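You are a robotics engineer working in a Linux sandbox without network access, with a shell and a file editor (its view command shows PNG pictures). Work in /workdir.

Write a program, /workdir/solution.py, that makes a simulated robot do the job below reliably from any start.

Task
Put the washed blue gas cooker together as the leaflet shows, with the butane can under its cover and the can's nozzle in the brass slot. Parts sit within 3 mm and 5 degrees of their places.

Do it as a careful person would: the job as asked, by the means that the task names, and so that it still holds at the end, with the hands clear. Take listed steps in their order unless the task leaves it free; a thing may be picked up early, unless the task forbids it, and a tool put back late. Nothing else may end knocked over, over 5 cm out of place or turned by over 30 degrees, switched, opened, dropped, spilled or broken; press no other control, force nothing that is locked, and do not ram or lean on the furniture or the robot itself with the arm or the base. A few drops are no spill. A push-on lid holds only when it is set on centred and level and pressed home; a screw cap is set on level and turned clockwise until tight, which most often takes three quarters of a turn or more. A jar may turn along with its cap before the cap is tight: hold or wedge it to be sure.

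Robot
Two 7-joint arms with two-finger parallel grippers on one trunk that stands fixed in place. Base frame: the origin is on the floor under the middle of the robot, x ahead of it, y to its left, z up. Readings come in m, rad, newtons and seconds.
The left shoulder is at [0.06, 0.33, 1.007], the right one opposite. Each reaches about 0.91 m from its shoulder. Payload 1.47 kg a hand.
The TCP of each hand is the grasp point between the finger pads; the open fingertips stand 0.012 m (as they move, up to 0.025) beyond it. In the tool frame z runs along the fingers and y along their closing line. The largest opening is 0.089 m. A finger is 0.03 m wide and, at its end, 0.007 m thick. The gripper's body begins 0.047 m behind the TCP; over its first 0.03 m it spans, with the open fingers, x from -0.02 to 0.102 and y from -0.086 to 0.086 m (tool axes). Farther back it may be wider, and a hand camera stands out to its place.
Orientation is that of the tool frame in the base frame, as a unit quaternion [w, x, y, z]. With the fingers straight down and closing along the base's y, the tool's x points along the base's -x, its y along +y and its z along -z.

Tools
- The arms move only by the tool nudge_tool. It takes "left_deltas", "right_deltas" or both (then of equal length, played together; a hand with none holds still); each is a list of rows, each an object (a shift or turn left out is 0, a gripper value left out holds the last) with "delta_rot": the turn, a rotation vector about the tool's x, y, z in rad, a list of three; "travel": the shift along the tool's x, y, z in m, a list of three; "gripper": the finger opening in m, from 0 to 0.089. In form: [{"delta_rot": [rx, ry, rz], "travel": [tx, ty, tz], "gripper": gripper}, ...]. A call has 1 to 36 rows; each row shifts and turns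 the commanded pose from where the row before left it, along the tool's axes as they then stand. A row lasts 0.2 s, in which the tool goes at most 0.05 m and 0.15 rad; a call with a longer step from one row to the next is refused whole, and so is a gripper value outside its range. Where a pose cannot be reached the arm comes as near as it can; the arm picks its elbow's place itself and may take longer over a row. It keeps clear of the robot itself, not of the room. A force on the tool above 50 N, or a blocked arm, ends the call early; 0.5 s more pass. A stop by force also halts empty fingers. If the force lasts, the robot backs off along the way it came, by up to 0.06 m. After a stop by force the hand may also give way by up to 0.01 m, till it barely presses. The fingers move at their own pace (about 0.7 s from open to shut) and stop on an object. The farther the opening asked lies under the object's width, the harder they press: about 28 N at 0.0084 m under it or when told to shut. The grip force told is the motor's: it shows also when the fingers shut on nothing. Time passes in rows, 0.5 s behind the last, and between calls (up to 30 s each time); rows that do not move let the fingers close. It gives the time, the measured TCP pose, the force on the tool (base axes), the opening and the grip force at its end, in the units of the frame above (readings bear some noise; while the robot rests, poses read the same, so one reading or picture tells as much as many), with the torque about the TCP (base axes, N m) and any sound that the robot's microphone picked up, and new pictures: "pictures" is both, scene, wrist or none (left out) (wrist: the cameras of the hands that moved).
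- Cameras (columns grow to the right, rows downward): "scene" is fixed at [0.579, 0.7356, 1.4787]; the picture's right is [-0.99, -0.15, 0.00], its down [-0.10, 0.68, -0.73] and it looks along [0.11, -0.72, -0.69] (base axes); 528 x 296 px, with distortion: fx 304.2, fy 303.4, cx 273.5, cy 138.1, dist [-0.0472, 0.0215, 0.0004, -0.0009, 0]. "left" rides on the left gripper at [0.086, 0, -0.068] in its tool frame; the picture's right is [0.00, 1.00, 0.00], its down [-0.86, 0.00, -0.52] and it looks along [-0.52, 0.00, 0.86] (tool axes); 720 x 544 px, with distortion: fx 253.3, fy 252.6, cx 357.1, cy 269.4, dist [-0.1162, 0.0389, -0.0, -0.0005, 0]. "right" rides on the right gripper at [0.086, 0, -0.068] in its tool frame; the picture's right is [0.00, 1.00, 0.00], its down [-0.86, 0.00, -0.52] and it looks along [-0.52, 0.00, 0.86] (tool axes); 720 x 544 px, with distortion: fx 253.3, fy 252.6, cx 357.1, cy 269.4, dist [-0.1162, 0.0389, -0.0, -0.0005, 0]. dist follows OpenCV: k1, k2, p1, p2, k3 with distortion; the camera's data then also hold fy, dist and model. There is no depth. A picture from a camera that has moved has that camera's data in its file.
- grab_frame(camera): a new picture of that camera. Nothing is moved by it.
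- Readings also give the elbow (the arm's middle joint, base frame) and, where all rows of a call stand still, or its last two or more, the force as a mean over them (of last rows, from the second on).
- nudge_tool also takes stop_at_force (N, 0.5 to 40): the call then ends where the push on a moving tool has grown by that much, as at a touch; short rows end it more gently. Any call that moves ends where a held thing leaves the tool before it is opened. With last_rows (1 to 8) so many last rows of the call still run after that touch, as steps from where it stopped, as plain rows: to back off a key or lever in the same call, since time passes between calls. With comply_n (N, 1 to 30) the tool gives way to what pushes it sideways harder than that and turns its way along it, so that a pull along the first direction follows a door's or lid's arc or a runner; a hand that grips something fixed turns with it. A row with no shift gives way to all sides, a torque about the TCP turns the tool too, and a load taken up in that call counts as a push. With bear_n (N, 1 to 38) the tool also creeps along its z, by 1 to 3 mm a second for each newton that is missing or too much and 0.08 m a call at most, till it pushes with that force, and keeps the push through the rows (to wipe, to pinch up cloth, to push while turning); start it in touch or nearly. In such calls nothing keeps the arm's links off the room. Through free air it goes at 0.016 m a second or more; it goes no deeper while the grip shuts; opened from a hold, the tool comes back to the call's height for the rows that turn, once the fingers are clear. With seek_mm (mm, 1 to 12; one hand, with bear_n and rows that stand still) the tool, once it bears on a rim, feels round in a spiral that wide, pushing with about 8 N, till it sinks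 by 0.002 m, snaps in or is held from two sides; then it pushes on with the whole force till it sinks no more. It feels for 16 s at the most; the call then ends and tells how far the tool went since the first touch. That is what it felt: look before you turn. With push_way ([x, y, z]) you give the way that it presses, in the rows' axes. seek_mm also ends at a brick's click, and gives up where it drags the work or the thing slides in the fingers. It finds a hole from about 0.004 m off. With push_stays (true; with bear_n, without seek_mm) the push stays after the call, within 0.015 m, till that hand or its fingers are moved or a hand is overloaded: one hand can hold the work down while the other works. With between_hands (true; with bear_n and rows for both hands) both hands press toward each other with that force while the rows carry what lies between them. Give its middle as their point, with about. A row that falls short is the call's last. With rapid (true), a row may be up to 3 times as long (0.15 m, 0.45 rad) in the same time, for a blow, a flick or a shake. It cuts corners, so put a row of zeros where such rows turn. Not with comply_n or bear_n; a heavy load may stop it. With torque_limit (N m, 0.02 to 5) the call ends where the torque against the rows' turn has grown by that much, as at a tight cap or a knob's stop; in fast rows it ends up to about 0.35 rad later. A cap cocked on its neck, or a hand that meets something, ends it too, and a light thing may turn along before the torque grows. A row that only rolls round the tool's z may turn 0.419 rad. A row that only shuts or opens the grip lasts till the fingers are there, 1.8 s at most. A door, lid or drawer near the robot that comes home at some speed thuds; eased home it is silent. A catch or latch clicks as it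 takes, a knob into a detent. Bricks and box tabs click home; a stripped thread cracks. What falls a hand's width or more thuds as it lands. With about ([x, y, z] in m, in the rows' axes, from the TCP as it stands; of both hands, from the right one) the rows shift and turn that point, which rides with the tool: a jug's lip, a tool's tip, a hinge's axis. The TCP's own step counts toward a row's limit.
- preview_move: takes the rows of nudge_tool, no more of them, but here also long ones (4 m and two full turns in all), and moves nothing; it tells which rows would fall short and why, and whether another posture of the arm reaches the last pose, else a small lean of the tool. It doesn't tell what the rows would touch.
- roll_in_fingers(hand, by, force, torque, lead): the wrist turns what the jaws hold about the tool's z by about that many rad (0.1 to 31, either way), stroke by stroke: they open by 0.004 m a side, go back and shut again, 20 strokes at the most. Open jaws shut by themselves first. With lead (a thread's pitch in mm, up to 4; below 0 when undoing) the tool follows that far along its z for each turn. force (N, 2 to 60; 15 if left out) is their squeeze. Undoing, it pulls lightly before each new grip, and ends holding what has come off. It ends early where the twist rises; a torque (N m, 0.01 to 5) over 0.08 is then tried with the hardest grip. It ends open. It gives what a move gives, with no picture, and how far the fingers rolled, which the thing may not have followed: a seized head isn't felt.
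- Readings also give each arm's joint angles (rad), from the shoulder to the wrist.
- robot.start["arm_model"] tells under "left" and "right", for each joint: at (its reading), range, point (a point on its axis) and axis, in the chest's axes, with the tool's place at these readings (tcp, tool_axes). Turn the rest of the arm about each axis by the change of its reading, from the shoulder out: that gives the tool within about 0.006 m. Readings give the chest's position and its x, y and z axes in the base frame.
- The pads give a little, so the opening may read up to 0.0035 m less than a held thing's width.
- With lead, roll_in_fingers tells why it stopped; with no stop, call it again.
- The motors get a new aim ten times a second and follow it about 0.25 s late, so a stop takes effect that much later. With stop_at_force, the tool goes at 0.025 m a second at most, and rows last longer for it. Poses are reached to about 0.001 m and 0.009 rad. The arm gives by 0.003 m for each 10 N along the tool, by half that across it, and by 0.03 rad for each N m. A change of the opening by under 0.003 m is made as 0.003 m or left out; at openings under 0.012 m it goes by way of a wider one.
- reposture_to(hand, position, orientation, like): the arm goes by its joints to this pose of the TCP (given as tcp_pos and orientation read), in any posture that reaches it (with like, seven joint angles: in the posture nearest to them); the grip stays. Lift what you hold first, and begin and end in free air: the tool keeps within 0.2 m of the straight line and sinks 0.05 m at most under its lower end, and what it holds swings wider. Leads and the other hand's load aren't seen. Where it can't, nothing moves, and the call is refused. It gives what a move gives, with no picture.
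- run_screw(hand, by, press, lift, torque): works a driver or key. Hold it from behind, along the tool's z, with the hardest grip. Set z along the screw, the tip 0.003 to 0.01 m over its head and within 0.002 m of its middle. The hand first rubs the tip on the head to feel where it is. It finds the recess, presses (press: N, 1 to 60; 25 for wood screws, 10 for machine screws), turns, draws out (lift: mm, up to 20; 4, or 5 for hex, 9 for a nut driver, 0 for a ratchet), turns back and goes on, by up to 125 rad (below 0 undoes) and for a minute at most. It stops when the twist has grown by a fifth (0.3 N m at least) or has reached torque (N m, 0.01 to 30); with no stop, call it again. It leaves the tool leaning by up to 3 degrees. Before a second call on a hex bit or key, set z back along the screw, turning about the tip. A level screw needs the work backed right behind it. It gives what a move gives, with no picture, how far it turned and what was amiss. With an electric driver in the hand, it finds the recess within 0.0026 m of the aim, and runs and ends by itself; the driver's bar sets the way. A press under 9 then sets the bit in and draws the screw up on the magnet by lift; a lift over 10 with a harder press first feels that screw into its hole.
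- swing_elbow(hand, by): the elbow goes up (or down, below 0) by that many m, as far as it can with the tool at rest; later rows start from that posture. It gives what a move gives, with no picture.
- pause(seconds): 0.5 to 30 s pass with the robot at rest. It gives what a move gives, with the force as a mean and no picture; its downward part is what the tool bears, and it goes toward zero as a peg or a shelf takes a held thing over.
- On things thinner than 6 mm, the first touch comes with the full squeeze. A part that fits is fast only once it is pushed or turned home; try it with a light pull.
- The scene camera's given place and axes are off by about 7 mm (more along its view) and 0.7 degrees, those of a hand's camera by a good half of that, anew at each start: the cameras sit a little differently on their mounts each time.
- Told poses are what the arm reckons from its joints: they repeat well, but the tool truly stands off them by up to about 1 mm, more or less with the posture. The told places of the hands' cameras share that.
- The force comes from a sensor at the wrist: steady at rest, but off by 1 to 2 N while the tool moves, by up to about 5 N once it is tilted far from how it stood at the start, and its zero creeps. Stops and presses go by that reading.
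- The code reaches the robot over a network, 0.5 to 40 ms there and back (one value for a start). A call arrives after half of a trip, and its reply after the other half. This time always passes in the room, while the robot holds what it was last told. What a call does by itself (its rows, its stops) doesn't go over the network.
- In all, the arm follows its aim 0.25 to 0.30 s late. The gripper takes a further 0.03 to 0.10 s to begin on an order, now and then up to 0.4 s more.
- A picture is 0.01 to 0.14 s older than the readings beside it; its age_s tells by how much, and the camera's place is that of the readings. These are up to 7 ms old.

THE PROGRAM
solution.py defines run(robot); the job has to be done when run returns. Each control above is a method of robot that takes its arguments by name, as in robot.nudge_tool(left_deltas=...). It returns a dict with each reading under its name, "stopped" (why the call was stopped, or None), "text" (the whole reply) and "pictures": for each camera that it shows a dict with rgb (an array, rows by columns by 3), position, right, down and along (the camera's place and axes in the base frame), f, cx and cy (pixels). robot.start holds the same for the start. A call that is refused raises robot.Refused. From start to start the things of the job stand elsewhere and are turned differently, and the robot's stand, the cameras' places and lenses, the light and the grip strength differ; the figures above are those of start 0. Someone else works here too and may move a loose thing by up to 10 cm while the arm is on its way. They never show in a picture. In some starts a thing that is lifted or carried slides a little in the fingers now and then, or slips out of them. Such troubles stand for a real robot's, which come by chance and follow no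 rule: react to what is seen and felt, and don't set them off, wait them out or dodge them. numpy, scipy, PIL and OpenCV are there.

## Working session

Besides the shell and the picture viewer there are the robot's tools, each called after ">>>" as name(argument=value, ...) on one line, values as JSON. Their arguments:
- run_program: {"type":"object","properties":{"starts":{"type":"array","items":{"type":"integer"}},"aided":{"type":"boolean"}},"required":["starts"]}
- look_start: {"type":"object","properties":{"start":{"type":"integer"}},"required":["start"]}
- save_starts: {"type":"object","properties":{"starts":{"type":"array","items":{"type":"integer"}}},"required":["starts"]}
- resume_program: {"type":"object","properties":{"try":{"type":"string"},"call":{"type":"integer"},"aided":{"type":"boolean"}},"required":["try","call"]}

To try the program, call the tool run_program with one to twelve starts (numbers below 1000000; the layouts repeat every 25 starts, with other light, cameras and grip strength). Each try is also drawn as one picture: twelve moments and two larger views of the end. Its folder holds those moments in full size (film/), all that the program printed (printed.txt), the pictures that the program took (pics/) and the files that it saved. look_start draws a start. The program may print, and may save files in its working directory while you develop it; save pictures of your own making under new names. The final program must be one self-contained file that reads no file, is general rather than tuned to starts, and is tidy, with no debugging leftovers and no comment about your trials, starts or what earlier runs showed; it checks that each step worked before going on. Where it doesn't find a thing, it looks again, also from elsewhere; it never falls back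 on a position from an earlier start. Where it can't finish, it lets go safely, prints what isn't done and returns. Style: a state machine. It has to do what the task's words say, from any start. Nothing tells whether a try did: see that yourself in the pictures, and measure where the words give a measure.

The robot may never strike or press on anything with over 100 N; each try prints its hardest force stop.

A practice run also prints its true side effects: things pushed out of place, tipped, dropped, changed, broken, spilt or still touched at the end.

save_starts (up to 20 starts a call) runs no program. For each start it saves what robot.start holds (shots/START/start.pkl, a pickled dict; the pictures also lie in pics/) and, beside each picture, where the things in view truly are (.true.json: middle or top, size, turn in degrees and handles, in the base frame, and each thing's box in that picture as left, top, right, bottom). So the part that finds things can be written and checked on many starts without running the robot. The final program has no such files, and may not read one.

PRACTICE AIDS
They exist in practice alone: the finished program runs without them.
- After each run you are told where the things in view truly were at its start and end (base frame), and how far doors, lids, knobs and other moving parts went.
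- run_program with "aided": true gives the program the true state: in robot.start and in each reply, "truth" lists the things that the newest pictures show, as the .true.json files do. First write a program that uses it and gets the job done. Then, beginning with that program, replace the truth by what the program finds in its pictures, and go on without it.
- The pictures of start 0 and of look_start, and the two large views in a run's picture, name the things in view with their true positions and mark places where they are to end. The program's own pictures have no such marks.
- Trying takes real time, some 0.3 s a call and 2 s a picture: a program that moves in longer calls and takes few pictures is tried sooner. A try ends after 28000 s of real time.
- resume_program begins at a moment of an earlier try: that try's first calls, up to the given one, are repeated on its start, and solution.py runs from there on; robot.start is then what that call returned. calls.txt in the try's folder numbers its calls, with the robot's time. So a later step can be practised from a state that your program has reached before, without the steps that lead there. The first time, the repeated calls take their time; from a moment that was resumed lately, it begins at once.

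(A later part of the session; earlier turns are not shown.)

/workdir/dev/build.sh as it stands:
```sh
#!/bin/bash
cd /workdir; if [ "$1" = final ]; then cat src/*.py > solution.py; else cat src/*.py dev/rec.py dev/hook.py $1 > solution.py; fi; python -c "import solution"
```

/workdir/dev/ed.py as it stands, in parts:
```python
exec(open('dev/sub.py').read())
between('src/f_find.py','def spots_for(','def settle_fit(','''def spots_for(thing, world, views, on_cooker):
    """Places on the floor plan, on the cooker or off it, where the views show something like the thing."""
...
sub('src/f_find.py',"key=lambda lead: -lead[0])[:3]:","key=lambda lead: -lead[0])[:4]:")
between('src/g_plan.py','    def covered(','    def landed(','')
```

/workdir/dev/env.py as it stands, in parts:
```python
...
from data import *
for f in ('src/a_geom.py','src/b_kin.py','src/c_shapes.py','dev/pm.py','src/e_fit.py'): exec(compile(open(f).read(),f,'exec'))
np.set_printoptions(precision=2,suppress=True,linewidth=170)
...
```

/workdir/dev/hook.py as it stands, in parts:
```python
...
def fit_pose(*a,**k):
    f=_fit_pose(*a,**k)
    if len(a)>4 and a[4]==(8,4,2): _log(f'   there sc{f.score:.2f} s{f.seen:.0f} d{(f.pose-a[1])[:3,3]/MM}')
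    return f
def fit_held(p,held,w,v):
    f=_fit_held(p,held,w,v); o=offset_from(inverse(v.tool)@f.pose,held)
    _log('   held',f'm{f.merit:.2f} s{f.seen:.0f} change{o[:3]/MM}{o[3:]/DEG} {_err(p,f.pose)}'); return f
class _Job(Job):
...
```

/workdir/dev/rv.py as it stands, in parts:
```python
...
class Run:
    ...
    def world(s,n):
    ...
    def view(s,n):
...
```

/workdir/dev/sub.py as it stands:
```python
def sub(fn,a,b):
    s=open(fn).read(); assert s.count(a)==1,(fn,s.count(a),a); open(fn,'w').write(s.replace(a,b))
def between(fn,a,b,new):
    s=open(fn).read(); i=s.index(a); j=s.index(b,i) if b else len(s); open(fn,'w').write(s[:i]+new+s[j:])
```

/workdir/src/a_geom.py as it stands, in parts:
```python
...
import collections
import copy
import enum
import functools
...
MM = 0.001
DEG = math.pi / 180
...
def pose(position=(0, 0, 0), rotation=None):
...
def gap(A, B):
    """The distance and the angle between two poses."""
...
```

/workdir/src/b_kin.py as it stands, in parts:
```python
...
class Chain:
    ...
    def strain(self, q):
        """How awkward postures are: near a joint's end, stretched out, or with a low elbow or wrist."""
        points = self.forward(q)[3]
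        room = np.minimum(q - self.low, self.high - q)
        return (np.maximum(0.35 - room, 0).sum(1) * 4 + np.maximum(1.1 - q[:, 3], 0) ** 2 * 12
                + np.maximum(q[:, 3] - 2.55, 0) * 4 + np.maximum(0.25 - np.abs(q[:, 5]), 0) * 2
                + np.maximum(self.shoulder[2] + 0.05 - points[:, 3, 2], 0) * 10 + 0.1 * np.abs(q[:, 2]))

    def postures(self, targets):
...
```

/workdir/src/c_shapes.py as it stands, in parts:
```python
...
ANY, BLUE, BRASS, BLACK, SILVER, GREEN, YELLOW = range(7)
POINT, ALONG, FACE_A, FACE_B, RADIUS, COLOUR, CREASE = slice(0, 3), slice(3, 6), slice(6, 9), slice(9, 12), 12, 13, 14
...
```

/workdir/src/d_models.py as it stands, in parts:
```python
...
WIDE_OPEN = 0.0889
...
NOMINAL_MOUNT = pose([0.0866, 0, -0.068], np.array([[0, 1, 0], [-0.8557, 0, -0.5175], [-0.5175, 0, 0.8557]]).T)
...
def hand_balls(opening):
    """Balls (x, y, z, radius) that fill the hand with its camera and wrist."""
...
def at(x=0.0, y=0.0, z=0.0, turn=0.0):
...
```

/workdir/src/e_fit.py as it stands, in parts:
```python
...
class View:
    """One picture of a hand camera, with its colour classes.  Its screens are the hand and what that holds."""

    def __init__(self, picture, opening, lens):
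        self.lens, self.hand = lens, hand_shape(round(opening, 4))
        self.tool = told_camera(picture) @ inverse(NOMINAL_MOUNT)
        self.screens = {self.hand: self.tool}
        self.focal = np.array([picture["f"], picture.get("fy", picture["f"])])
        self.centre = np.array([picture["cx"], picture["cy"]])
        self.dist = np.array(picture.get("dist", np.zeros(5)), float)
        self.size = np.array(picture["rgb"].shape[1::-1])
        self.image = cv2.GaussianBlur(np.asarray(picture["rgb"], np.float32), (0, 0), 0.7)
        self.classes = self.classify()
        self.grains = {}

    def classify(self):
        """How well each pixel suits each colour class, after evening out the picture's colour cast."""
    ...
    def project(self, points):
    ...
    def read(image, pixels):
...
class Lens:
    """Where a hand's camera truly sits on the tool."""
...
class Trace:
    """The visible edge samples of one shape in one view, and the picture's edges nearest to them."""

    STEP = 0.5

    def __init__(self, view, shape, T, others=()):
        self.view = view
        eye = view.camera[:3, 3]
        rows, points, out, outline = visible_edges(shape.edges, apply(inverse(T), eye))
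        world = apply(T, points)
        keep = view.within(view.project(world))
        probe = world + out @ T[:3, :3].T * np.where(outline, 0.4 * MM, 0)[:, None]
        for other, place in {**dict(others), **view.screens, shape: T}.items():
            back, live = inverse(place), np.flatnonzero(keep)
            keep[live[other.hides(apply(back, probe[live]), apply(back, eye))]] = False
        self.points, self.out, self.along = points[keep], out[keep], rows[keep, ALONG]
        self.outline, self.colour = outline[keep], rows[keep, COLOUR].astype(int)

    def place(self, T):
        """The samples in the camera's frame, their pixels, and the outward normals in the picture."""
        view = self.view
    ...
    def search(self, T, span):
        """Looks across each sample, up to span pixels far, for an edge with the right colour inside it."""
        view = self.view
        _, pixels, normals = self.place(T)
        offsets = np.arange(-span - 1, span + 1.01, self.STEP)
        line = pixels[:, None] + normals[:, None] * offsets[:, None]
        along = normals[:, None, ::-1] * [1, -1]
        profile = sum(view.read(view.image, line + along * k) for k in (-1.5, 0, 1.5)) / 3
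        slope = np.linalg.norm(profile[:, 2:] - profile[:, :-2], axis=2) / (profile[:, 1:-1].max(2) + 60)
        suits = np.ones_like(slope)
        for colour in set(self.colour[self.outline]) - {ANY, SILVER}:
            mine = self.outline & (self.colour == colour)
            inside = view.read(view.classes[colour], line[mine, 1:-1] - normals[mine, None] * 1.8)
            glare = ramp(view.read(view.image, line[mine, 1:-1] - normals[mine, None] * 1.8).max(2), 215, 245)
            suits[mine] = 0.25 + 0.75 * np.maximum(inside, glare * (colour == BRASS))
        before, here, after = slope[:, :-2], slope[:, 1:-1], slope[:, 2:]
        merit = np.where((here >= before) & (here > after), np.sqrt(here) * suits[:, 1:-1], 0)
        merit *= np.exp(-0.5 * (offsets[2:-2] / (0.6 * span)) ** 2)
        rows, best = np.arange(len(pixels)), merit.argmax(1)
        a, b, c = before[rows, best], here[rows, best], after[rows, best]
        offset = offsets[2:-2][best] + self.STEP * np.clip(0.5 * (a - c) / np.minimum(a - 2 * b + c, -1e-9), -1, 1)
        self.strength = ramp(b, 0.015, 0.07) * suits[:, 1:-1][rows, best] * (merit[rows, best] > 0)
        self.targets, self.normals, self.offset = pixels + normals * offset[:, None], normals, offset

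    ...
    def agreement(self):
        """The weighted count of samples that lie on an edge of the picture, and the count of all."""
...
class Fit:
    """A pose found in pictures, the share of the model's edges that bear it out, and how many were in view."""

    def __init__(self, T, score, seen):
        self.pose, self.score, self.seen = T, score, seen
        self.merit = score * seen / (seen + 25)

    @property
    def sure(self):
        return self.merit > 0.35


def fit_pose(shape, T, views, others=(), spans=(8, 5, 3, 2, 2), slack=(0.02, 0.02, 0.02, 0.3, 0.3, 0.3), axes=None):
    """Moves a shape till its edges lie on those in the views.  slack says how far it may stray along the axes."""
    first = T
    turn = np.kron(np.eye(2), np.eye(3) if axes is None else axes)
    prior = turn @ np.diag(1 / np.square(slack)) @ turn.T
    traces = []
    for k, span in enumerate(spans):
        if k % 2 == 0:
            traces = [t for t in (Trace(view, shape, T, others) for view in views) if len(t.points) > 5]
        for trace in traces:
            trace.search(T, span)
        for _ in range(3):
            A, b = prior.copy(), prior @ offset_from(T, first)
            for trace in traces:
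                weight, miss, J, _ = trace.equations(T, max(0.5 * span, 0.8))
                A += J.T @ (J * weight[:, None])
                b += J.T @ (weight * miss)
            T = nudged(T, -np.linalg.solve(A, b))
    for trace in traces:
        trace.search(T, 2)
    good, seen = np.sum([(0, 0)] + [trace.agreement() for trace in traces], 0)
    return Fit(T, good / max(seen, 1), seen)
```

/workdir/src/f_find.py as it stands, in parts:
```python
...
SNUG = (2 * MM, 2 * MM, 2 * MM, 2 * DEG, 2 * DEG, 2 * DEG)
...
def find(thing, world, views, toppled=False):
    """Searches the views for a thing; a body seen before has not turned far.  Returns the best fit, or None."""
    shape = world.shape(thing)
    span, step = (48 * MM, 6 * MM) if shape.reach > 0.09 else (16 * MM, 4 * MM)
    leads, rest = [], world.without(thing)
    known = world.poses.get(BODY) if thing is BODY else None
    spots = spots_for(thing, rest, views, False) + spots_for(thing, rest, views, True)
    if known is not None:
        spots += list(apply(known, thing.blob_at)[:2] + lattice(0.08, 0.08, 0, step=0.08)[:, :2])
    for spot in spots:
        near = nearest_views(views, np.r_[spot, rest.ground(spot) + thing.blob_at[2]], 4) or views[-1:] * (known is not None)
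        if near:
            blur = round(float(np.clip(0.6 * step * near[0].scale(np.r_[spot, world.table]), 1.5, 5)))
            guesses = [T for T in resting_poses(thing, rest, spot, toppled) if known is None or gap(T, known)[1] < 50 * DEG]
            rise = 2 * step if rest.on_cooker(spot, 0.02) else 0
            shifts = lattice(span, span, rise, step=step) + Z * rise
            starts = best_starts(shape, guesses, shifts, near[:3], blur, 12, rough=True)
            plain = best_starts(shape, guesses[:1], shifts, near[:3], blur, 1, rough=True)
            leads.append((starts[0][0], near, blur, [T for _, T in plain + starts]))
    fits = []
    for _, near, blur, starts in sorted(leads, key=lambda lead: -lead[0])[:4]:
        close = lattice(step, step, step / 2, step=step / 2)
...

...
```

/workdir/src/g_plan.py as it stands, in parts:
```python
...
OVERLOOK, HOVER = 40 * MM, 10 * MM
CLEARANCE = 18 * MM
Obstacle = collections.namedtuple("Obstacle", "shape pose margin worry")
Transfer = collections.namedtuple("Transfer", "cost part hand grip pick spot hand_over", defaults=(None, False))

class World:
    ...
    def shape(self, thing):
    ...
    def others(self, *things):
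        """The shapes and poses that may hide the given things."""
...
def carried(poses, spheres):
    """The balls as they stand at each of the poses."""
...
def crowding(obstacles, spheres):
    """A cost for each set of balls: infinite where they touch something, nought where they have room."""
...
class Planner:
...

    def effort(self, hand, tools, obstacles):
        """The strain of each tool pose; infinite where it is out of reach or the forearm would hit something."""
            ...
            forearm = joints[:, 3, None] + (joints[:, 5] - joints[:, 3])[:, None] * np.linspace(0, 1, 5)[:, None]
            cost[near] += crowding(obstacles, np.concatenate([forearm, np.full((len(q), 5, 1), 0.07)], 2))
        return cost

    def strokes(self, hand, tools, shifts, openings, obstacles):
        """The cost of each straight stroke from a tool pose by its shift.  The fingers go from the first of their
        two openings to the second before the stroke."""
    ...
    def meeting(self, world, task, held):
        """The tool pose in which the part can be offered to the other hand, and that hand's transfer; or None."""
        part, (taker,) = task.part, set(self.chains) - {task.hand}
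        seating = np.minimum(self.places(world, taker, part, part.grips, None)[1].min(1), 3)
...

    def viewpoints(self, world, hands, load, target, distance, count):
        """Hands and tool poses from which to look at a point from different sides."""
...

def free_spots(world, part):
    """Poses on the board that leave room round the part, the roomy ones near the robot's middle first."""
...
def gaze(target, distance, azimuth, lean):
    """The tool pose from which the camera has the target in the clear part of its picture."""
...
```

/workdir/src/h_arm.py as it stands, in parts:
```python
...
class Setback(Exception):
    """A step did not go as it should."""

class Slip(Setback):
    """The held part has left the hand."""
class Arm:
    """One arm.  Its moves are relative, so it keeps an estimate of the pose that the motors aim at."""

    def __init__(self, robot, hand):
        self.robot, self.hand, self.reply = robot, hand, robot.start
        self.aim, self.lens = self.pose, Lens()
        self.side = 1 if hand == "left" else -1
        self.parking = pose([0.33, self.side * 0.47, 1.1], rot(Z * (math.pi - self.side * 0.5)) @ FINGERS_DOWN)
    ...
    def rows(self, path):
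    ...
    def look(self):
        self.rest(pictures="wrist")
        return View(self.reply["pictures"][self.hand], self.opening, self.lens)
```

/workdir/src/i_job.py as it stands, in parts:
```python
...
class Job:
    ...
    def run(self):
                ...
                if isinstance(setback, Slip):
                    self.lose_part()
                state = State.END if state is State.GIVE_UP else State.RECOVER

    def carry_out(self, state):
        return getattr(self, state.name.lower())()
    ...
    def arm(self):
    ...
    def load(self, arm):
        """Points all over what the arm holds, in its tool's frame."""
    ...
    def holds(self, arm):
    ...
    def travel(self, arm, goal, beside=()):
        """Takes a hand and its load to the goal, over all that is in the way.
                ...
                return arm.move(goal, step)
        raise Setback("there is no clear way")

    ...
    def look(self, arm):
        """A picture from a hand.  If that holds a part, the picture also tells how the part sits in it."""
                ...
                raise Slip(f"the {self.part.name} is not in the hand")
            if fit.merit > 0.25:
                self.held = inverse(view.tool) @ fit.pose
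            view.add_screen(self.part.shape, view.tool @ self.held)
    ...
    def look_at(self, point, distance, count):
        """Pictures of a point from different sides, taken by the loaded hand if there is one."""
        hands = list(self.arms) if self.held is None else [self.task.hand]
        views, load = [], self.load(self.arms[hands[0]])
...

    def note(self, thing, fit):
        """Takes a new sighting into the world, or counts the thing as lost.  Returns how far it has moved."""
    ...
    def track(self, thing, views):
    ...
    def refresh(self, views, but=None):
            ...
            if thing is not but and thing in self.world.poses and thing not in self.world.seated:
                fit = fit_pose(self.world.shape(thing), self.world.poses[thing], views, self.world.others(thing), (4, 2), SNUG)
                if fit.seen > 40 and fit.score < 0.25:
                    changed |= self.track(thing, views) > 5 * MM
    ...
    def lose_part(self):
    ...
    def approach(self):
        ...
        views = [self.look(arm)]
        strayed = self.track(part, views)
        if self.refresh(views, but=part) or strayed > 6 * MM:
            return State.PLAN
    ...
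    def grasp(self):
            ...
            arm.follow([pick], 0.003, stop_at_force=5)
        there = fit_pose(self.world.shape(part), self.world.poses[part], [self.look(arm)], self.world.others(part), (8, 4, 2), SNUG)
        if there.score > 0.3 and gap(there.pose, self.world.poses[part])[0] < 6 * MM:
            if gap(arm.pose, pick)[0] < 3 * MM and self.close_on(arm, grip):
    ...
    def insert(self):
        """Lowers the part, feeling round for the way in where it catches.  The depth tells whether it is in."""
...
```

```bash
cd /workdir; python - <<'E'
import sys; sys.path.insert(0,'dev')
from sub import *
b='src/b_kin.py'
sub(b,'''        """How awkward postures are: near a joint's end, stretched out, or with a low elbow or wrist."""''','''        """How awkward postures are: near a joint's end, stretched out, folded up, or with a low or twisted elbow."""''')
sub(b,'''                + np.maximum(self.shoulder[2] + 0.05 - points[:, 3, 2], 0) * 10 + 0.1 * np.abs(q[:, 2]))''',
'''                + np.maximum(self.shoulder[2] + 0.05 - points[:, 3, 2], 0) * 10
                + 0.1 * np.abs(q[:, 2]) + np.maximum(np.abs(q[:, 2]) - 1.2, 0) * 3)''')
g='src/g_plan.py'
sub(g,'''CLEARANCE = 18 * MM
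''','''CLEARANCE = 18 * MM
ELBOW_ROOM = 0.225    # between a forearm and the column of the other arm
''')
sub(g,'''    def effort(self, hand, tools, obstacles):''','''    def other(self, hand):
        return next(other for other in self.chains if other != hand)

    def effort(self, hand, tools, obstacles):''')
sub(g,'''            cost[near] += crowding(obstacles, np.concatenate([forearm, np.full((len(q), 5, 1), 0.07)], 2))
''','''            cost[near] += crowding(obstacles, np.concatenate([forearm, np.full((len(q), 5, 1), 0.07)], 2))
            column = self.chains[self.other(hand)].shoulder
            spare = np.linalg.norm((forearm - column)[..., :2], axis=2).min(1) - ELBOW_ROOM
            cost[near] += np.where(spare < 0, np.inf, 15 * np.maximum(0.05 - spare, 0))
''')
sub(g,'''        part, (taker,) = task.part, set(self.chains) - {task.hand}''','''        part, taker = task.part, self.other(task.hand)''')
between(g,'    def viewpoints(','def free_spots','''    def viewpoints(self, world, hands, load, target, distance):
        """Hands and tool poses from which to look at a point from different sides, the best first.
        hands gives a cost for using each hand."""
        tools = np.array([gaze(target, distance, azimuth * DEG, lean * DEG)
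                          for azimuth in range(0, 360, 20) for lean in (0, 20, 40, 55)])
        obstacles = [o._replace(margin=0.025) for o in world.obstacles()]
        common = crowding(obstacles, carried(tools, np.vstack([hand_balls(WIDE_OPEN), load]))) + (1 + tools[:, 2, 2]) * 3
        costs = {hand: self.effort(hand, tools, obstacles) + common + hands[hand] for hand in hands}
        hand = min(costs, key=lambda hand: np.sort(np.minimum(costs[hand], 20))[:8].sum())
        cost, eyes = costs[hand], (tools @ NOMINAL_MOUNT)[:, :3, 3]
        while np.isfinite(cost.min()):
            k = cost.argmin()
            yield hand, tools[k]
            apart = np.linalg.norm(eyes - eyes[k], axis=1) / distance
            cost = np.where(apart < 0.2, np.inf, cost + 6 * np.maximum(0.7 - apart, 0))


''')
e='src/e_fit.py'
sub(e,'''        self.classes = self.classify()
''','''        self.burnt = cv2.erode((self.image.min(2) > 248).astype(np.float32), np.ones((5, 5)))
        self.classes = self.classify()
''')
sub(e,'''    """One picture of a hand camera, with its colour classes.  Its screens are the hand and what that holds."""''',
'''    """One picture of a hand camera, with its colour classes and the areas that are burnt out to white.
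    Its screens are the hand and what that holds."""''')
sub(e,'''            suits[mine] = 0.25 + 0.75 * np.maximum(inside, glare * (colour == BRASS))''','''            suits[mine] = 0.25 + 0.75 * np.maximum(inside, glare * (colour in (BRASS, BLUE)))''')
sub(e,'''        self.outline, self.colour = outline[keep], rows[keep, COLOUR].astype(int)
''','''        self.outline, self.colour = outline[keep], rows[keep, COLOUR].astype(int)
        silver = world[keep][self.colour == SILVER]
        self.dazzled = len(silver) and view.read(view.burnt, view.project(silver[None])).sum() > 0.4 * keep.sum()
''')
sub(e,'''    """The visible edge samples of one shape in one view, and the picture's edges nearest to them."""''',
'''    """The visible edge samples of one shape in one view, and the picture's edges nearest to them.
    It is dazzled if the shape is silver and lies where the picture is burnt out."""''')
sub(e,'''    """A pose found in pictures, the share of the model's edges that bear it out, and how many were in view."""

    def __init__(self, T, score, seen):
        self.pose, self.score, self.seen = T, score, seen
''','''    """A pose found in pictures, the share of the model's edges that bear it out, and how many were in view.
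    It is dazzled if none of the pictures could have shown the thing well."""

    def __init__(self, T, score, seen, dazzled):
        self.pose, self.score, self.seen, self.dazzled = T, score, seen, dazzled
''')
sub(e,'''    good, seen = np.sum([(0, 0)] + [trace.agreement() for trace in traces], 0)
    return Fit(T, good / max(seen, 1), seen)''','''    clear = [trace for trace in traces if not trace.dazzled]
    good, seen = np.sum([(0, 0)] + [trace.agreement() for trace in clear or traces], 0)
    return Fit(T, good / max(seen, 1), seen, bool(traces and not clear))''')
h='src/h_arm.py'
sub(h,'''class Slip(Setback):''','''class NoWay(Setback):
    """There is no clear path to a pose."""


class Slip(Setback):''')
sub(h,'''        self.aim, self.lens = self.pose, Lens()
''','''        self.aim, self.lens, self.glare = self.pose, Lens(), 0.0
''')
sub(h,'''        return View(self.reply["pictures"][self.hand], self.opening, self.lens)''','''        view = View(self.reply["pictures"][self.hand], self.opening, self.lens)
        self.glare += 0.3 * (view.burnt.mean() - self.glare)
        return view''')
sub(h,'''    """One arm.  Its moves are relative, so it keeps an estimate of the pose that the motors aim at."""''','''    """One arm.  Its moves are relative, so it keeps an estimate of the pose that the motors aim at.
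    glare is the share of its camera's latest pictures that was burnt out."""''')
j='src/i_job.py'
sub(j,'raise Setback("there is no clear way")','raise NoWay("there is no clear way")')
between(j,'        hands = list(self.arms) if self.held','    def note(','''        arms = list(self.arms.values()) if self.held is None else [self.arm]
        hands, views = {arm.hand: 25 * arm.glare for arm in arms}, []
        for hand, tool in self.planner.viewpoints(self.world, hands, self.load(arms[0]), point, distance):
            with contextlib.suppress(NoWay):
                self.travel(self.arms[hand], tool)
                views.append(self.look(self.arms[hand]))
            if len(views) == count:
                break
        return views

    def verify(self, thing, views, spans=(4, 2)):
        """The thing's fit right where it is thought to be."""
        return fit_pose(self.world.shape(thing), self.world.poses[thing], views, self.world.others(thing), spans, SNUG)

''')
sub('src/a_geom.py','import copy\n','import contextlib\nimport copy\n')
sub(j,'''                fit = fit_pose(self.world.shape(thing), self.world.poses[thing], views, self.world.others(thing), (4, 2), SNUG)
                if fit.seen > 40 and fit.score < 0.25:''','''                fit = self.verify(thing, views)
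                if fit.seen > 40 and fit.score < 0.25 and not fit.dazzled:''')
sub(j,'''            if fit.merit > 0.25:
''','''            if fit.merit > (0.45 if fit.dazzled else 0.25):
''')
sub(j,'''        strayed = self.track(part, views)
''','''        strayed = 0 if self.verify(part, views).dazzled else self.track(part, views)
''')
sub(j,'''        there = fit_pose(self.world.shape(part), self.world.poses[part], [self.look(arm)], self.world.others(part), (8, 4, 2), SNUG)
        if there.score > 0.3 and gap(there.pose, self.world.poses[part])[0] < 6 * MM:''','''        there = self.verify(part, [self.look(arm)], (8, 4, 2))
        if there.dazzled or there.score > 0.3 and gap(there.pose, self.world.poses[part])[0] < 6 * MM:''')
sub(j,'''                    self.lose_part()
                state =''','''                    self.lose_part()
                elif self.task:
                    self.shunned[self.part].append(self.task.pick)
                state =''')
E
dev/build.sh; sed -n 1,60p dev/h2.py
```

```text
# replays the held-part fits of logged runs
exec(open('dev/rv.py').read())
if os.environ.get('VAR'): exec(open(os.environ['VAR']).read())
only=os.environ.get('ONLY')
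for d in sys.argv[1:]:
    R=Run(d); held=None
    for n in R.pics:
        P=R.part(n)
        if R.held(n) is None: held=None; continue
        if only and P.name.split()[-1] not in only: continue
        if held is None or R.state(n)=='HAND_OVER': held=R.held(n)
        v=R.view(n); v.screens.pop(P.shape,None); t=R.truth(n,P)
        if R.pics[n][2][R.pics[n][0]+'_opening']<0.0015 or R.pics[n][2][R.pics[n][0]+'_gripper_force']<10: continue
        f=fit_held(P,held,R.world(n),v)
        if f.merit>0.25: held=inverse(v.tool)@f.pose
        T=v.tool@held; e=v.tool[:3,:3].T@R.err(n,P,T); te=tilt(T)/DEG-t['tilt']
        print(P.name.split()[-1],d[5:],n,R.state(n),*np.round([*e,te,f.merit],2),flush=True)
```

```bash
cd /workdir; python - <<'E'
import sys; sys.path.insert(0,'dev')
from sub import *
sub('src/f_find.py','''    shape = world.shape(thing)
    span, step =''','''    if not views:
        return None
    shape = world.shape(thing)
    span, step =''')
sub('dev/hook.py',"there sc{f.score:.2f}","there{' DAZZLED'*f.dazzled} sc{f.score:.2f}".replace("' DAZZLED'",'" DAZZLED"'))
sub('dev/hook.py',"f'm{f.merit:.2f} s{f.seen:.0f} change","f'{\"DAZZLED \"*f.dazzled}m{f.merit:.2f} s{f.seen:.0f} change")
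E
dev/build.sh
```

```text
(no output)
```

>>> run_program(starts=[55,46,47,53], aided=true)

```text
start 55: the program ran to its end; ended at 743 s after 351 calls; force stops 0; side effects: none; picture: runs/024_start55/film.png
truly, at the start (base frame, m): blue cooker body middle [0.651, -0.11, 0.793], turned -90.0 degrees; round drip pan middle [0.735, 0.125, 0.76], turned -90.0 degrees; black pan support middle [0.742, -0.343, 0.78], turned 81.0 degrees; silver burner cup middle [0.503, -0.081, 0.764], turned 83.0 degrees; brass flame ring middle [0.538, 0.154, 0.76], turned -102.0 degrees; black burner cap middle [0.719, 0.27, 0.759], turned -65.0 degrees; green butane can middle [0.503, -0.165, 0.82], turned -9.0 degrees; blue can cover middle [0.567, -0.46, 0.794], turned -142.0 degrees; yellow prep board middle [0.66, -0.11, 0.746], turned -90.0 degrees
truly, at the end (base frame, m): blue cooker body middle [0.651, -0.11, 0.793], turned -90.0 degrees; round drip pan middle [0.661, -0.067, 0.826], turned -85.0 degrees; black pan support middle [0.66, -0.068, 0.849], turned 90.0 degrees; silver burner cup middle [0.66, -0.068, 0.833], turned 80.0 degrees; brass flame ring middle [0.66, -0.067, 0.847], turned -100.0 degrees; black burner cap middle [0.66, -0.067, 0.857], turned 123.0 degrees; blue can cover middle [0.659, -0.199, 0.82], turned 90.0 degrees
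The cooker is put together.

start 46: the program ran to its end; ended at 616 s after 291 calls; force stops 0; side effects: none; picture: runs/024_start46/film.png
truly, at the start (base frame, m): blue cooker body middle [0.55, -0.059, 0.793], turned -90.0 degrees; round drip pan middle [0.636, 0.176, 0.76], turned -90.0 degrees; black pan support middle [0.627, -0.294, 0.78], turned -90.0 degrees; silver burner cup middle [0.38, 0.052, 0.761], turned -115.0 degrees; brass flame ring middle [0.493, 0.393, 0.756], turned -87.0 degrees; black burner cap middle [0.507, 0.262, 0.759], turned -33.0 degrees; green butane can middle [0.413, -0.26, 0.82], turned -10.0 degrees; blue can cover middle [0.482, -0.422, 0.794], turned -7.0 degrees; yellow prep board middle [0.559, -0.059, 0.746], turned -90.0 degrees
truly, at the end (base frame, m): blue cooker body middle [0.55, -0.059, 0.793], turned -91.0 degrees; round drip pan middle [0.559, -0.017, 0.826], turned -84.0 degrees; black pan support middle [0.56, -0.016, 0.849], turned -90.0 degrees; silver burner cup middle [0.559, -0.017, 0.833], turned -123.0 degrees; brass flame ring middle [0.559, -0.017, 0.847], turned -72.0 degrees; black burner cap middle [0.56, -0.017, 0.857], turned -32.0 degrees; blue can cover middle [0.559, -0.148, 0.82], turned -91.0 degrees
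The cooker is put together.

start 47: the program ran to its end; ended at 499 s after 261 calls; force stops 0; side effects: none; picture: runs/024_start47/film.png
truly, at the start (base frame, m): blue cooker body middle [0.602, -0.074, 0.793], turned -90.0 degrees; round drip pan middle [0.686, 0.161, 0.76], turned -90.0 degrees; black pan support middle [0.681, -0.309, 0.78], turned -90.0 degrees; silver burner cup middle [0.436, 0.129, 0.758], turned -150.0 degrees; brass flame ring middle [0.542, 0.287, 0.76], turned 11.0 degrees; black burner cap middle [0.68, 0.289, 0.759], turned 81.0 degrees; green butane can middle [0.474, -0.26, 0.82], turned -74.0 degrees; blue can cover middle [0.495, -0.453, 0.794], turned 96.0 degrees; yellow prep board middle [0.611, -0.074, 0.746], turned -90.0 degrees
truly, at the end (base frame, m): blue cooker body middle [0.602, -0.074, 0.793], turned -90.0 degrees; round drip pan middle [0.612, -0.032, 0.826], turned -84.0 degrees; black pan support middle [0.611, -0.031, 0.849], turned -89.0 degrees; silver burner cup middle [0.611, -0.032, 0.833], turned -151.0 degrees; brass flame ring middle [0.612, -0.032, 0.847], turned 36.0 degrees; black burner cap middle [0.612, -0.032, 0.857], turned 76.0 degrees; blue can cover middle [0.612, -0.162, 0.82], turned 90.0 degrees
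The cooker is put together.

start 53: the program ran to its end; ended at 675 s after 335 calls; force stops 0; side effects: none; picture: runs/024_start53/film.png
truly, at the start (base frame, m): blue cooker body middle [0.593, -0.021, 0.793], turned -91.0 degrees; round drip pan middle [0.68, 0.213, 0.76], turned -91.0 degrees; black pan support middle [0.67, -0.257, 0.78], turned -91.0 degrees; silver burner cup middle [0.449, 0.167, 0.764], turned 79.0 degrees; brass flame ring middle [0.533, 0.317, 0.76], turned 89.0 degrees; black burner cap middle [0.524, 0.431, 0.754], turned -127.0 degrees; green butane can middle [0.452, -0.246, 0.82], turned 77.0 degrees; blue can cover middle [0.578, -0.391, 0.794], turned -91.0 degrees; yellow prep board middle [0.602, -0.021, 0.746], turned -91.0 degrees
truly, at the end (base frame, m): blue cooker body middle [0.593, -0.021, 0.793], turned -91.0 degrees; round drip pan middle [0.603, 0.021, 0.826], turned -83.0 degrees; black pan support middle [0.604, 0.02, 0.849], turned 180.0 degrees; silver burner cup middle [0.602, 0.021, 0.833], turned 83.0 degrees; brass flame ring middle [0.603, 0.021, 0.847], turned 92.0 degrees; black burner cap middle [0.603, 0.02, 0.857], turned 62.0 degrees; blue can cover middle [0.602, -0.109, 0.82], turned -91.0 degrees
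The cooker is put together.
```

```bash
cd /workdir; python dev/brief.py runs/024_start{55,46,47,53} runs/016_start{48,49,52,56} | cut -c1-165; for d in runs/024_start{55,46,47,53} runs/016_start{48,49,52,56}; do grep "seating butane" $d/dev.log | tail -1; done
```

```text
== runs/024_start55
  #0 SURVE: find drip pan () None
#15 SEARCH
  #15 SEARC: find drip pan (True,) m0.76 s263 at[735.2 125.2 752.3] err[0.2 0.2 0.3] yaw0.0 tilt0.0/0
  #37 LIFT drip pan: held DAZZLED m0.26 s153 change[-0.5  0.   0.7][ 0.3 -0.6  0. ] err[-0.2  0.3 -0.4] yaw0.0 tilt0.7/1
  #39 CARRY drip pan: held DAZZLED m0.32 s152 change[-0.5  0.2  1. ][-0.3 -0.1 -0. ] err[-0.5  0.3 -0.1] yaw0.0 tilt0.4/1
  #53 INSPE drip pan: find cooker body () m0.37 s241 at[ 659.7 -109.6  752.3] err[-0.3  0.4  0.6] yaw-0.2 tilt0.0/0
  #53 INSPE drip pan: refind cooker body m0.39 s242 moved[-0.5 -0.3 -0.1] err[-0.1  0.3  0.2] yaw-0.1 tilt0.0/0
  #75 insert silver cup right ['862.8', '863.1', '852.3']    at[-1.  -0.1  0.4] F[-0.7  0.4  1. ]
  #119 APPRO black ca: refind black cap m0.51 s94 moved[-1.3  0.9 14. ] err[-1.6  0.9  0.3] yaw0.0 tilt180.0/0
#125 APPROACH black cap left cost0.0 lean0 spot=False
  #125 APPRO black ca: refind black cap m0.48 s104 moved[  0.7  -0.7 -14. ] err[-1.   0.2  0.3] yaw0.0 tilt0.0/0
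#128 APPROACH black cap left cost0.5 lean15 spot=False
  #128 APPRO black ca: refind black cap m0.51 s94 moved[-0.8  0.3 14. ] err[-1.8  0.5  0.3] yaw0.0 tilt180.0/0
#131 APPROACH black cap left cost0.0 lean0 spot=False
  #131 APPRO black ca: refind black cap m0.50 s104 moved[  1.   -0.3 -14. ] err[-0.8  0.2  0.3] yaw0.0 tilt0.0/0
#134 APPROACH black cap left cost0.5 lean15 spot=False
  #137 GRASP black ca: refind black cap m0.53 s104 moved[-69.3 -27.1  -1.1] err[0.8 0.4 0.3] yaw0.0 tilt0.0/0
#146 APPROACH black cap left cost0.5 lean15 spot=False
  #146 APPRO black ca: find black cap () m0.47 s103 at[524.6 472.3 743.5] err[-126.1  229.7   -8.8] yaw0.0 tilt15.5/0
  #159 CARRY black ca: held m0.55 s86 change[ 0.3 -0.   5.7][ 0.   1.6 -0. ] err[ 0.2 -0.4 -0.7] yaw0.0 tilt1.6/2
#162 LOCATE
  #171 ALIGN black ca: #172 SLIP z915.1 F[-1.3  0.1 -0.3] open4.0
  #171 ALIGN black ca: Setback in ALIGN: the part has left the hand.
#178 SEARCH
  #247 INSPE butane c: seating butane can e1.63 m0.80 s136 off[0.2 1.5 4.3] err[ 1.5 -1.3  3.7] yaw0.0 tilt91.8/90
  #272 insert can cover right ['923.4', '924.3', '924.4', '923.9', '923.8', '923.2', '922.7', '922.3', '922.6']    at[-0.1 -2.1 70.3] F[ 0.1  0.8 -2. ]
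#300 LOCATE
  #300 LOCAT can cove: find cooker body () None
  #300 LOCAT can cove: refind cooker body None
#300 SEARCH
  #300 SEARC can cove: find cooker body (False,) None
  #318 insert can cover right ['923.7', '922.7', '923.4', '922.6', '923.1', '878.8']    at[-1.6 -0.9  2.8] F[ 3.6  2.9 -2.2]
  #342 REVIE can cove: seating black cap e1.13 m0.69 s206 off[-0.5 -1.   3. ] err[-0.8 -0.5  1.7] yaw0.0 tilt3.1/0
== runs/024_start46
  #0 SURVE: find silver cup () m0.38 s612 at[719.2 -26.  754.5] err[349.5 -78.4  -0.5] yaw0.0 tilt59.6/59
  #18 GRASP drip pan: #22 touch z780.5 F[0.1 0.  0.7] open25.6
#42 SEARCH
  #42 SEARC drip pan: find silver cup (False,) m0.38 s238 at[ 657.3 -299.1  763.1] err[ 283.1 -356.1   11.3] yaw0.0 tilt39.8/59
  #42 SEARC drip pan: find silver cup (True,) m0.38 s238 at[ 657.3 -299.1  763.1] err[ 283.1 -356.1   11.3] yaw0.0 tilt39.8/59
  #56 APPRO silver c: find silver cup () m0.48 s94 at[ 640.9 -226.8  764.4] err[ 261.  -270.1   11.6] yaw0.0 tilt46.6/59
  #56 APPRO silver c: refind silver cup m0.48 s94 moved[-16.4  72.2   1.3] err[ 261.  -270.1   11.6] yaw0.0 tilt46.6/59
#61 APPROACH silver cup right cost0.6 lean32 spot=False
  #61 APPRO silver c: find silver cup () m0.55 s126 at[ 384.6 -207.5  748.6] err[  -1.5 -259.5   -2.1] yaw0.0 tilt30.7/59
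  #61 APPRO silver c: refind silver cup m0.55 s126 moved[-256.3   19.3  -15.8] err[  -1.5 -259.5   -2.1] yaw0.0 tilt30.7/59
#64 APPROACH silver cup left cost0.6 lean44 spot=False
  #64 APPRO silver c: find silver cup () None
  #64 APPRO silver c: refind silver cup None
#70 SEARCH
  #70 SEARC silver c: find silver cup (True,) m0.68 s256 at[390.   51.2 755.1] err[-0.3  0.3  0.1] yaw0.0 tilt60.0/59
#81 APPROACH silver cup right cost0.1 lean60 spot=False
  #127 insert brass ring left ['866.3', '863.0']    at[-0.   0.3  1.5] F[-0.1  0.4  0.9]
  #210 LIFT butane c: held m0.82 s176 change[-15.9   0.    6.1][-0.3 -0.4  0.3] err[-1.  -1.4 -0.3] yaw0.0 tilt0.5/0
  #219 insert butane can left ['825.4', '823.6']    at[ 1.8 -0.4  2.6] F[ 3.7 -2.2  0.1]
  #252 insert can cover right ['918.6', '919.3', '918.4', '919.0', '918.8', '917.2', '876.6']    at[-1.4 -0.8  4.9] F[-1.2  0.5 -1.9]
== runs/024_start47
  #33 insert drip pan left ['859.7', '859.6', '847.7']    at[-0.2 -0.   0.5] F[-0.6 -0.3  0.4]
  #97 insert brass ring left ['867.6', '864.1']    at[-0.3  0.1  1.3] F[-0.3 -0.2  0.2]
  #127 insert black cap left ['874.4', '874.5', '874.3']    at[-0.4  0.2  2.4] F[ 0.2 -0.1  0.1]
  #147 GRASP pan supp: refind pan support m0.83 s283 moved[-87.3 -26.8   0. ] err[-0.3  0.1  0.5] yaw-0.3 tilt0.0/0
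#156 APPROACH pan support right cost0.0 lean0 spot=False
  #204 insert butane can right ['832.0', '822.8']    at[-0.7 -0.4  0.3] F[-0.4  0.4 -1.4]
  #235 insert can cover right ['917.1', '917.0', '872.4']    at[ 0.3  0.2 -0.1] F[-0.8  0.5 -1. ]
== runs/024_start53
  #33 insert drip pan left ['861.0', '859.0', '847.5']    at[-0.4 -1.4  0.3] F[ 0.1 -0.2  0.8]
  #93 CARRY brass ri: held m0.34 s134 change[ 2.2 -0.  -1.8][0.4 0.4 0. ] err[1.1 1.4 1.5] yaw0.0 tilt0.4/1
  #96 ALIGN brass ri: held m0.37 s134 change[-0.2 -0.  -0.1][ 0.  -0.2 -0. ] err[1.  1.5 1.2] yaw0.0 tilt0.2/0
  #98 insert brass ring left ['863.9', '864.2', '863.9']    at[-1.   0.2  2.6] F[-0.1 -0.1  0.5]
  #112 INSPE brass ri: seating brass ring e0.39 m0.38 s156 off[-0.  -1.1  0. ] err[0.6 0.4 0.3] yaw0.0 tilt0.0/0
  #131 CARRY black ca: #133 SLIP z886.1 F[-0.4  0.  -0.3] open0.0
  #131 CARRY black ca: Setback in CARRY: the part has left the hand.
#139 SEARCH
  #139 SEARC black ca: seating black cap einf m0.16 s194 off[1.4 0.5 0. ] err[  76.7 -126.    96.3] yaw0.0 tilt0.0/180
  #139 SEARC black ca: find black cap (True,) m0.64 s278 at[527.  146.3 765.5] err[ 0.2  0.2 -0.5] yaw0.0 tilt178.8/180
#149 APPROACH black cap left cost0.2 lean16 spot=False
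#162 HAND_OVER
  #212 CARRY pan supp: held m0.78 s306 change[-5.1  0.1  6.3][-0.2 -6.3  0.1] err[-0.5 -0.3  1.1] yaw-0.8 tilt6.4/6
  #244 CARRY butane c: held m0.58 s103 change[-2.5  0.   5.7][ 0.   1.2 -0.1] err[-0.3  0.4  0.5] yaw0.0 tilt91.0/91
  #273 CARRY can cove: #275 SLIP z912.4 F[-0.2 -0.9  0.4] open0.0
  #273 CARRY can cove: Setback in CARRY: the part has left the hand.
#281 SEARCH
  #281 SEARC can cove: seating can cover einf m0.33 s250 off[ 2.9  0.5 -0. ] err[-24.8 207.3  26.2] yaw-1.5 tilt0.0/0
  #281 SEARC can cove: find can cover (True,) m0.75 s494 at[ 626.9 -319.7  752.3] err[-0.1 -0.7  0.3] yaw-0.1 tilt0.0/0
#291 APPROACH can cover right cost0.0 lean0 spot=False
  #309 insert can cover right ['917.7', '918.3', '878.5']    at[-0.4  0.   5.7] F[-1.3 -1.  -1.5]
== runs/016_start48
  #0 SURVE: find cooker body () m0.53 s987 at[ 610.  -105.7  752. ] err[-0.   4.2  0.3] yaw0.2 tilt0.0/0
  #62 insert silver cup right ['858.4', '859.1', '848.2']    at[-0.2 -0.4  0.1] F[ 0.5 -1.   0.7]
  #80 GRASP brass ri: refind brass ring m0.70 s159 moved[ 39.2 -71.5  -0. ] err[-0.2  1.   0.5] yaw0.0 tilt0.0/0
#89 APPROACH brass ring right cost0.4 lean0 spot=False
  #226 insert can cover right ['918.6', '919.0', '918.6', '918.8', '918.8', '917.6', '917.8', '918.1', '918.0']    at[ 0.4 -1.9 70.1] F[ 0.   0.3 -1.1]
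#254 LOCATE
  #254 LOCAT can cove: find cooker body () None
  #254 LOCAT can cove: refind cooker body None
#254 SEARCH
  #254 SEARC can cove: find cooker body (False,) None
  #275 insert can cover right ['918.4', '918.7', '918.9', '918.4', '918.5', '918.5', '918.6', '918.2', '918.6']    at[-0.  -2.4 69.7] F[ 0.2  0.4 -1.5]
  #305 insert can cover right ['918.1', '918.6', '917.9', '918.5', '917.9', '918.1', '918.0', '875.2']    at[-2.9  0.1  3.9] F[ 4.2  0.8 -1.2]
== runs/016_start49
  #93 insert brass ring left ['870.5', '866.4']    at[-0.4  0.6  1.4] F[-0.1 -0.4  0.3]
  #183 insert butane can left ['830.3', '823.6']    at[ 0.1 -0.6  1. ] F[-0.1  1.6  0.6]
  #226 REVIE can cove: seating black cap e0.95 m0.77 s205 off[-0.2  1.   2.5] err[-0.4 -0.1  1.3] yaw0.0 tilt1.5/0
== runs/016_start52
#31 LOCATE
  #195 INSPE butane c: seating butane can e1.66 m0.75 s155 off[2.  0.9 4.1] err[1.2 1.9 3.4] yaw0.0 tilt94.3/92
  #220 insert can cover right ['917.2', '918.2', '918.0', '917.7', '917.6', '873.7']    at[ 0.   0.9 -0.8] F[-0.3 -0.1  0.6]
== runs/016_start56
  #107 LIFT black ca: #108 SLIP z816.4 F[ 0.2 -0.1  0. ] open0.0
  #107 LIFT black ca: Setback in LIFT: the part has left the hand.
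#114 SEARCH
  #114 SEARC black ca: seating black cap einf m0.00 s0 off[0. 0. 0.] err[  32.1 -403.2   96.8] yaw0.0 tilt0.0/0
  #114 SEARC black ca: find black cap (True,) m0.72 s312 at[601.5 443.1 752.2] err[0.5 1.1 0.2] yaw0.0 tilt0.0/0
#123 APPROACH black cap left cost0.5 lean0 spot=False
#181 APPROACH butane can left cost3.5 lean90 spot=True
#210 APPROACH butane can left cost3.5 lean47 spot=False
   seating butane can e0.37 m0.68 s478 off[-0.7 -0.7  0. ] err[-0.7 -0.5 -0.4] yaw0.0 tilt90.0/90
   seating butane can e0.50 m0.59 s154 off[1. 1. 0.] err[ 0.3 -2.3 -0.4] yaw0.0 tilt90.0/90
   seating butane can e0.23 m0.66 s162 off[-0.6  0.1  0. ] err[0.7 0.4 0.1] yaw0.0 tilt90.0/90
   seating butane can e0.25 m0.61 s155 off[0.7 0.3 0. ] err[ 0.2  0.6 -1. ] yaw0.0 tilt90.0/90
   seating butane can e0.60 m0.68 s164 off[0.2 1.7 0. ] err[ 1.3  0.3 -0.7] yaw0.0 tilt90.0/90
   seating butane can e0.28 m0.73 s164 off[-0.   0.8  0. ] err[ 1.2  1.5 -0.5] yaw0.0 tilt89.9/90
   seating butane can e0.33 m0.62 s476 off[ 0.3 -0.9  0. ] err[-0.1  0.1 -0.8] yaw0.0 tilt91.9/92
   seating butane can e0.72 m0.72 s153 off[0.8 1.8 0. ] err[-0.2  0.5 -0.2] yaw0.0 tilt89.9/90
```

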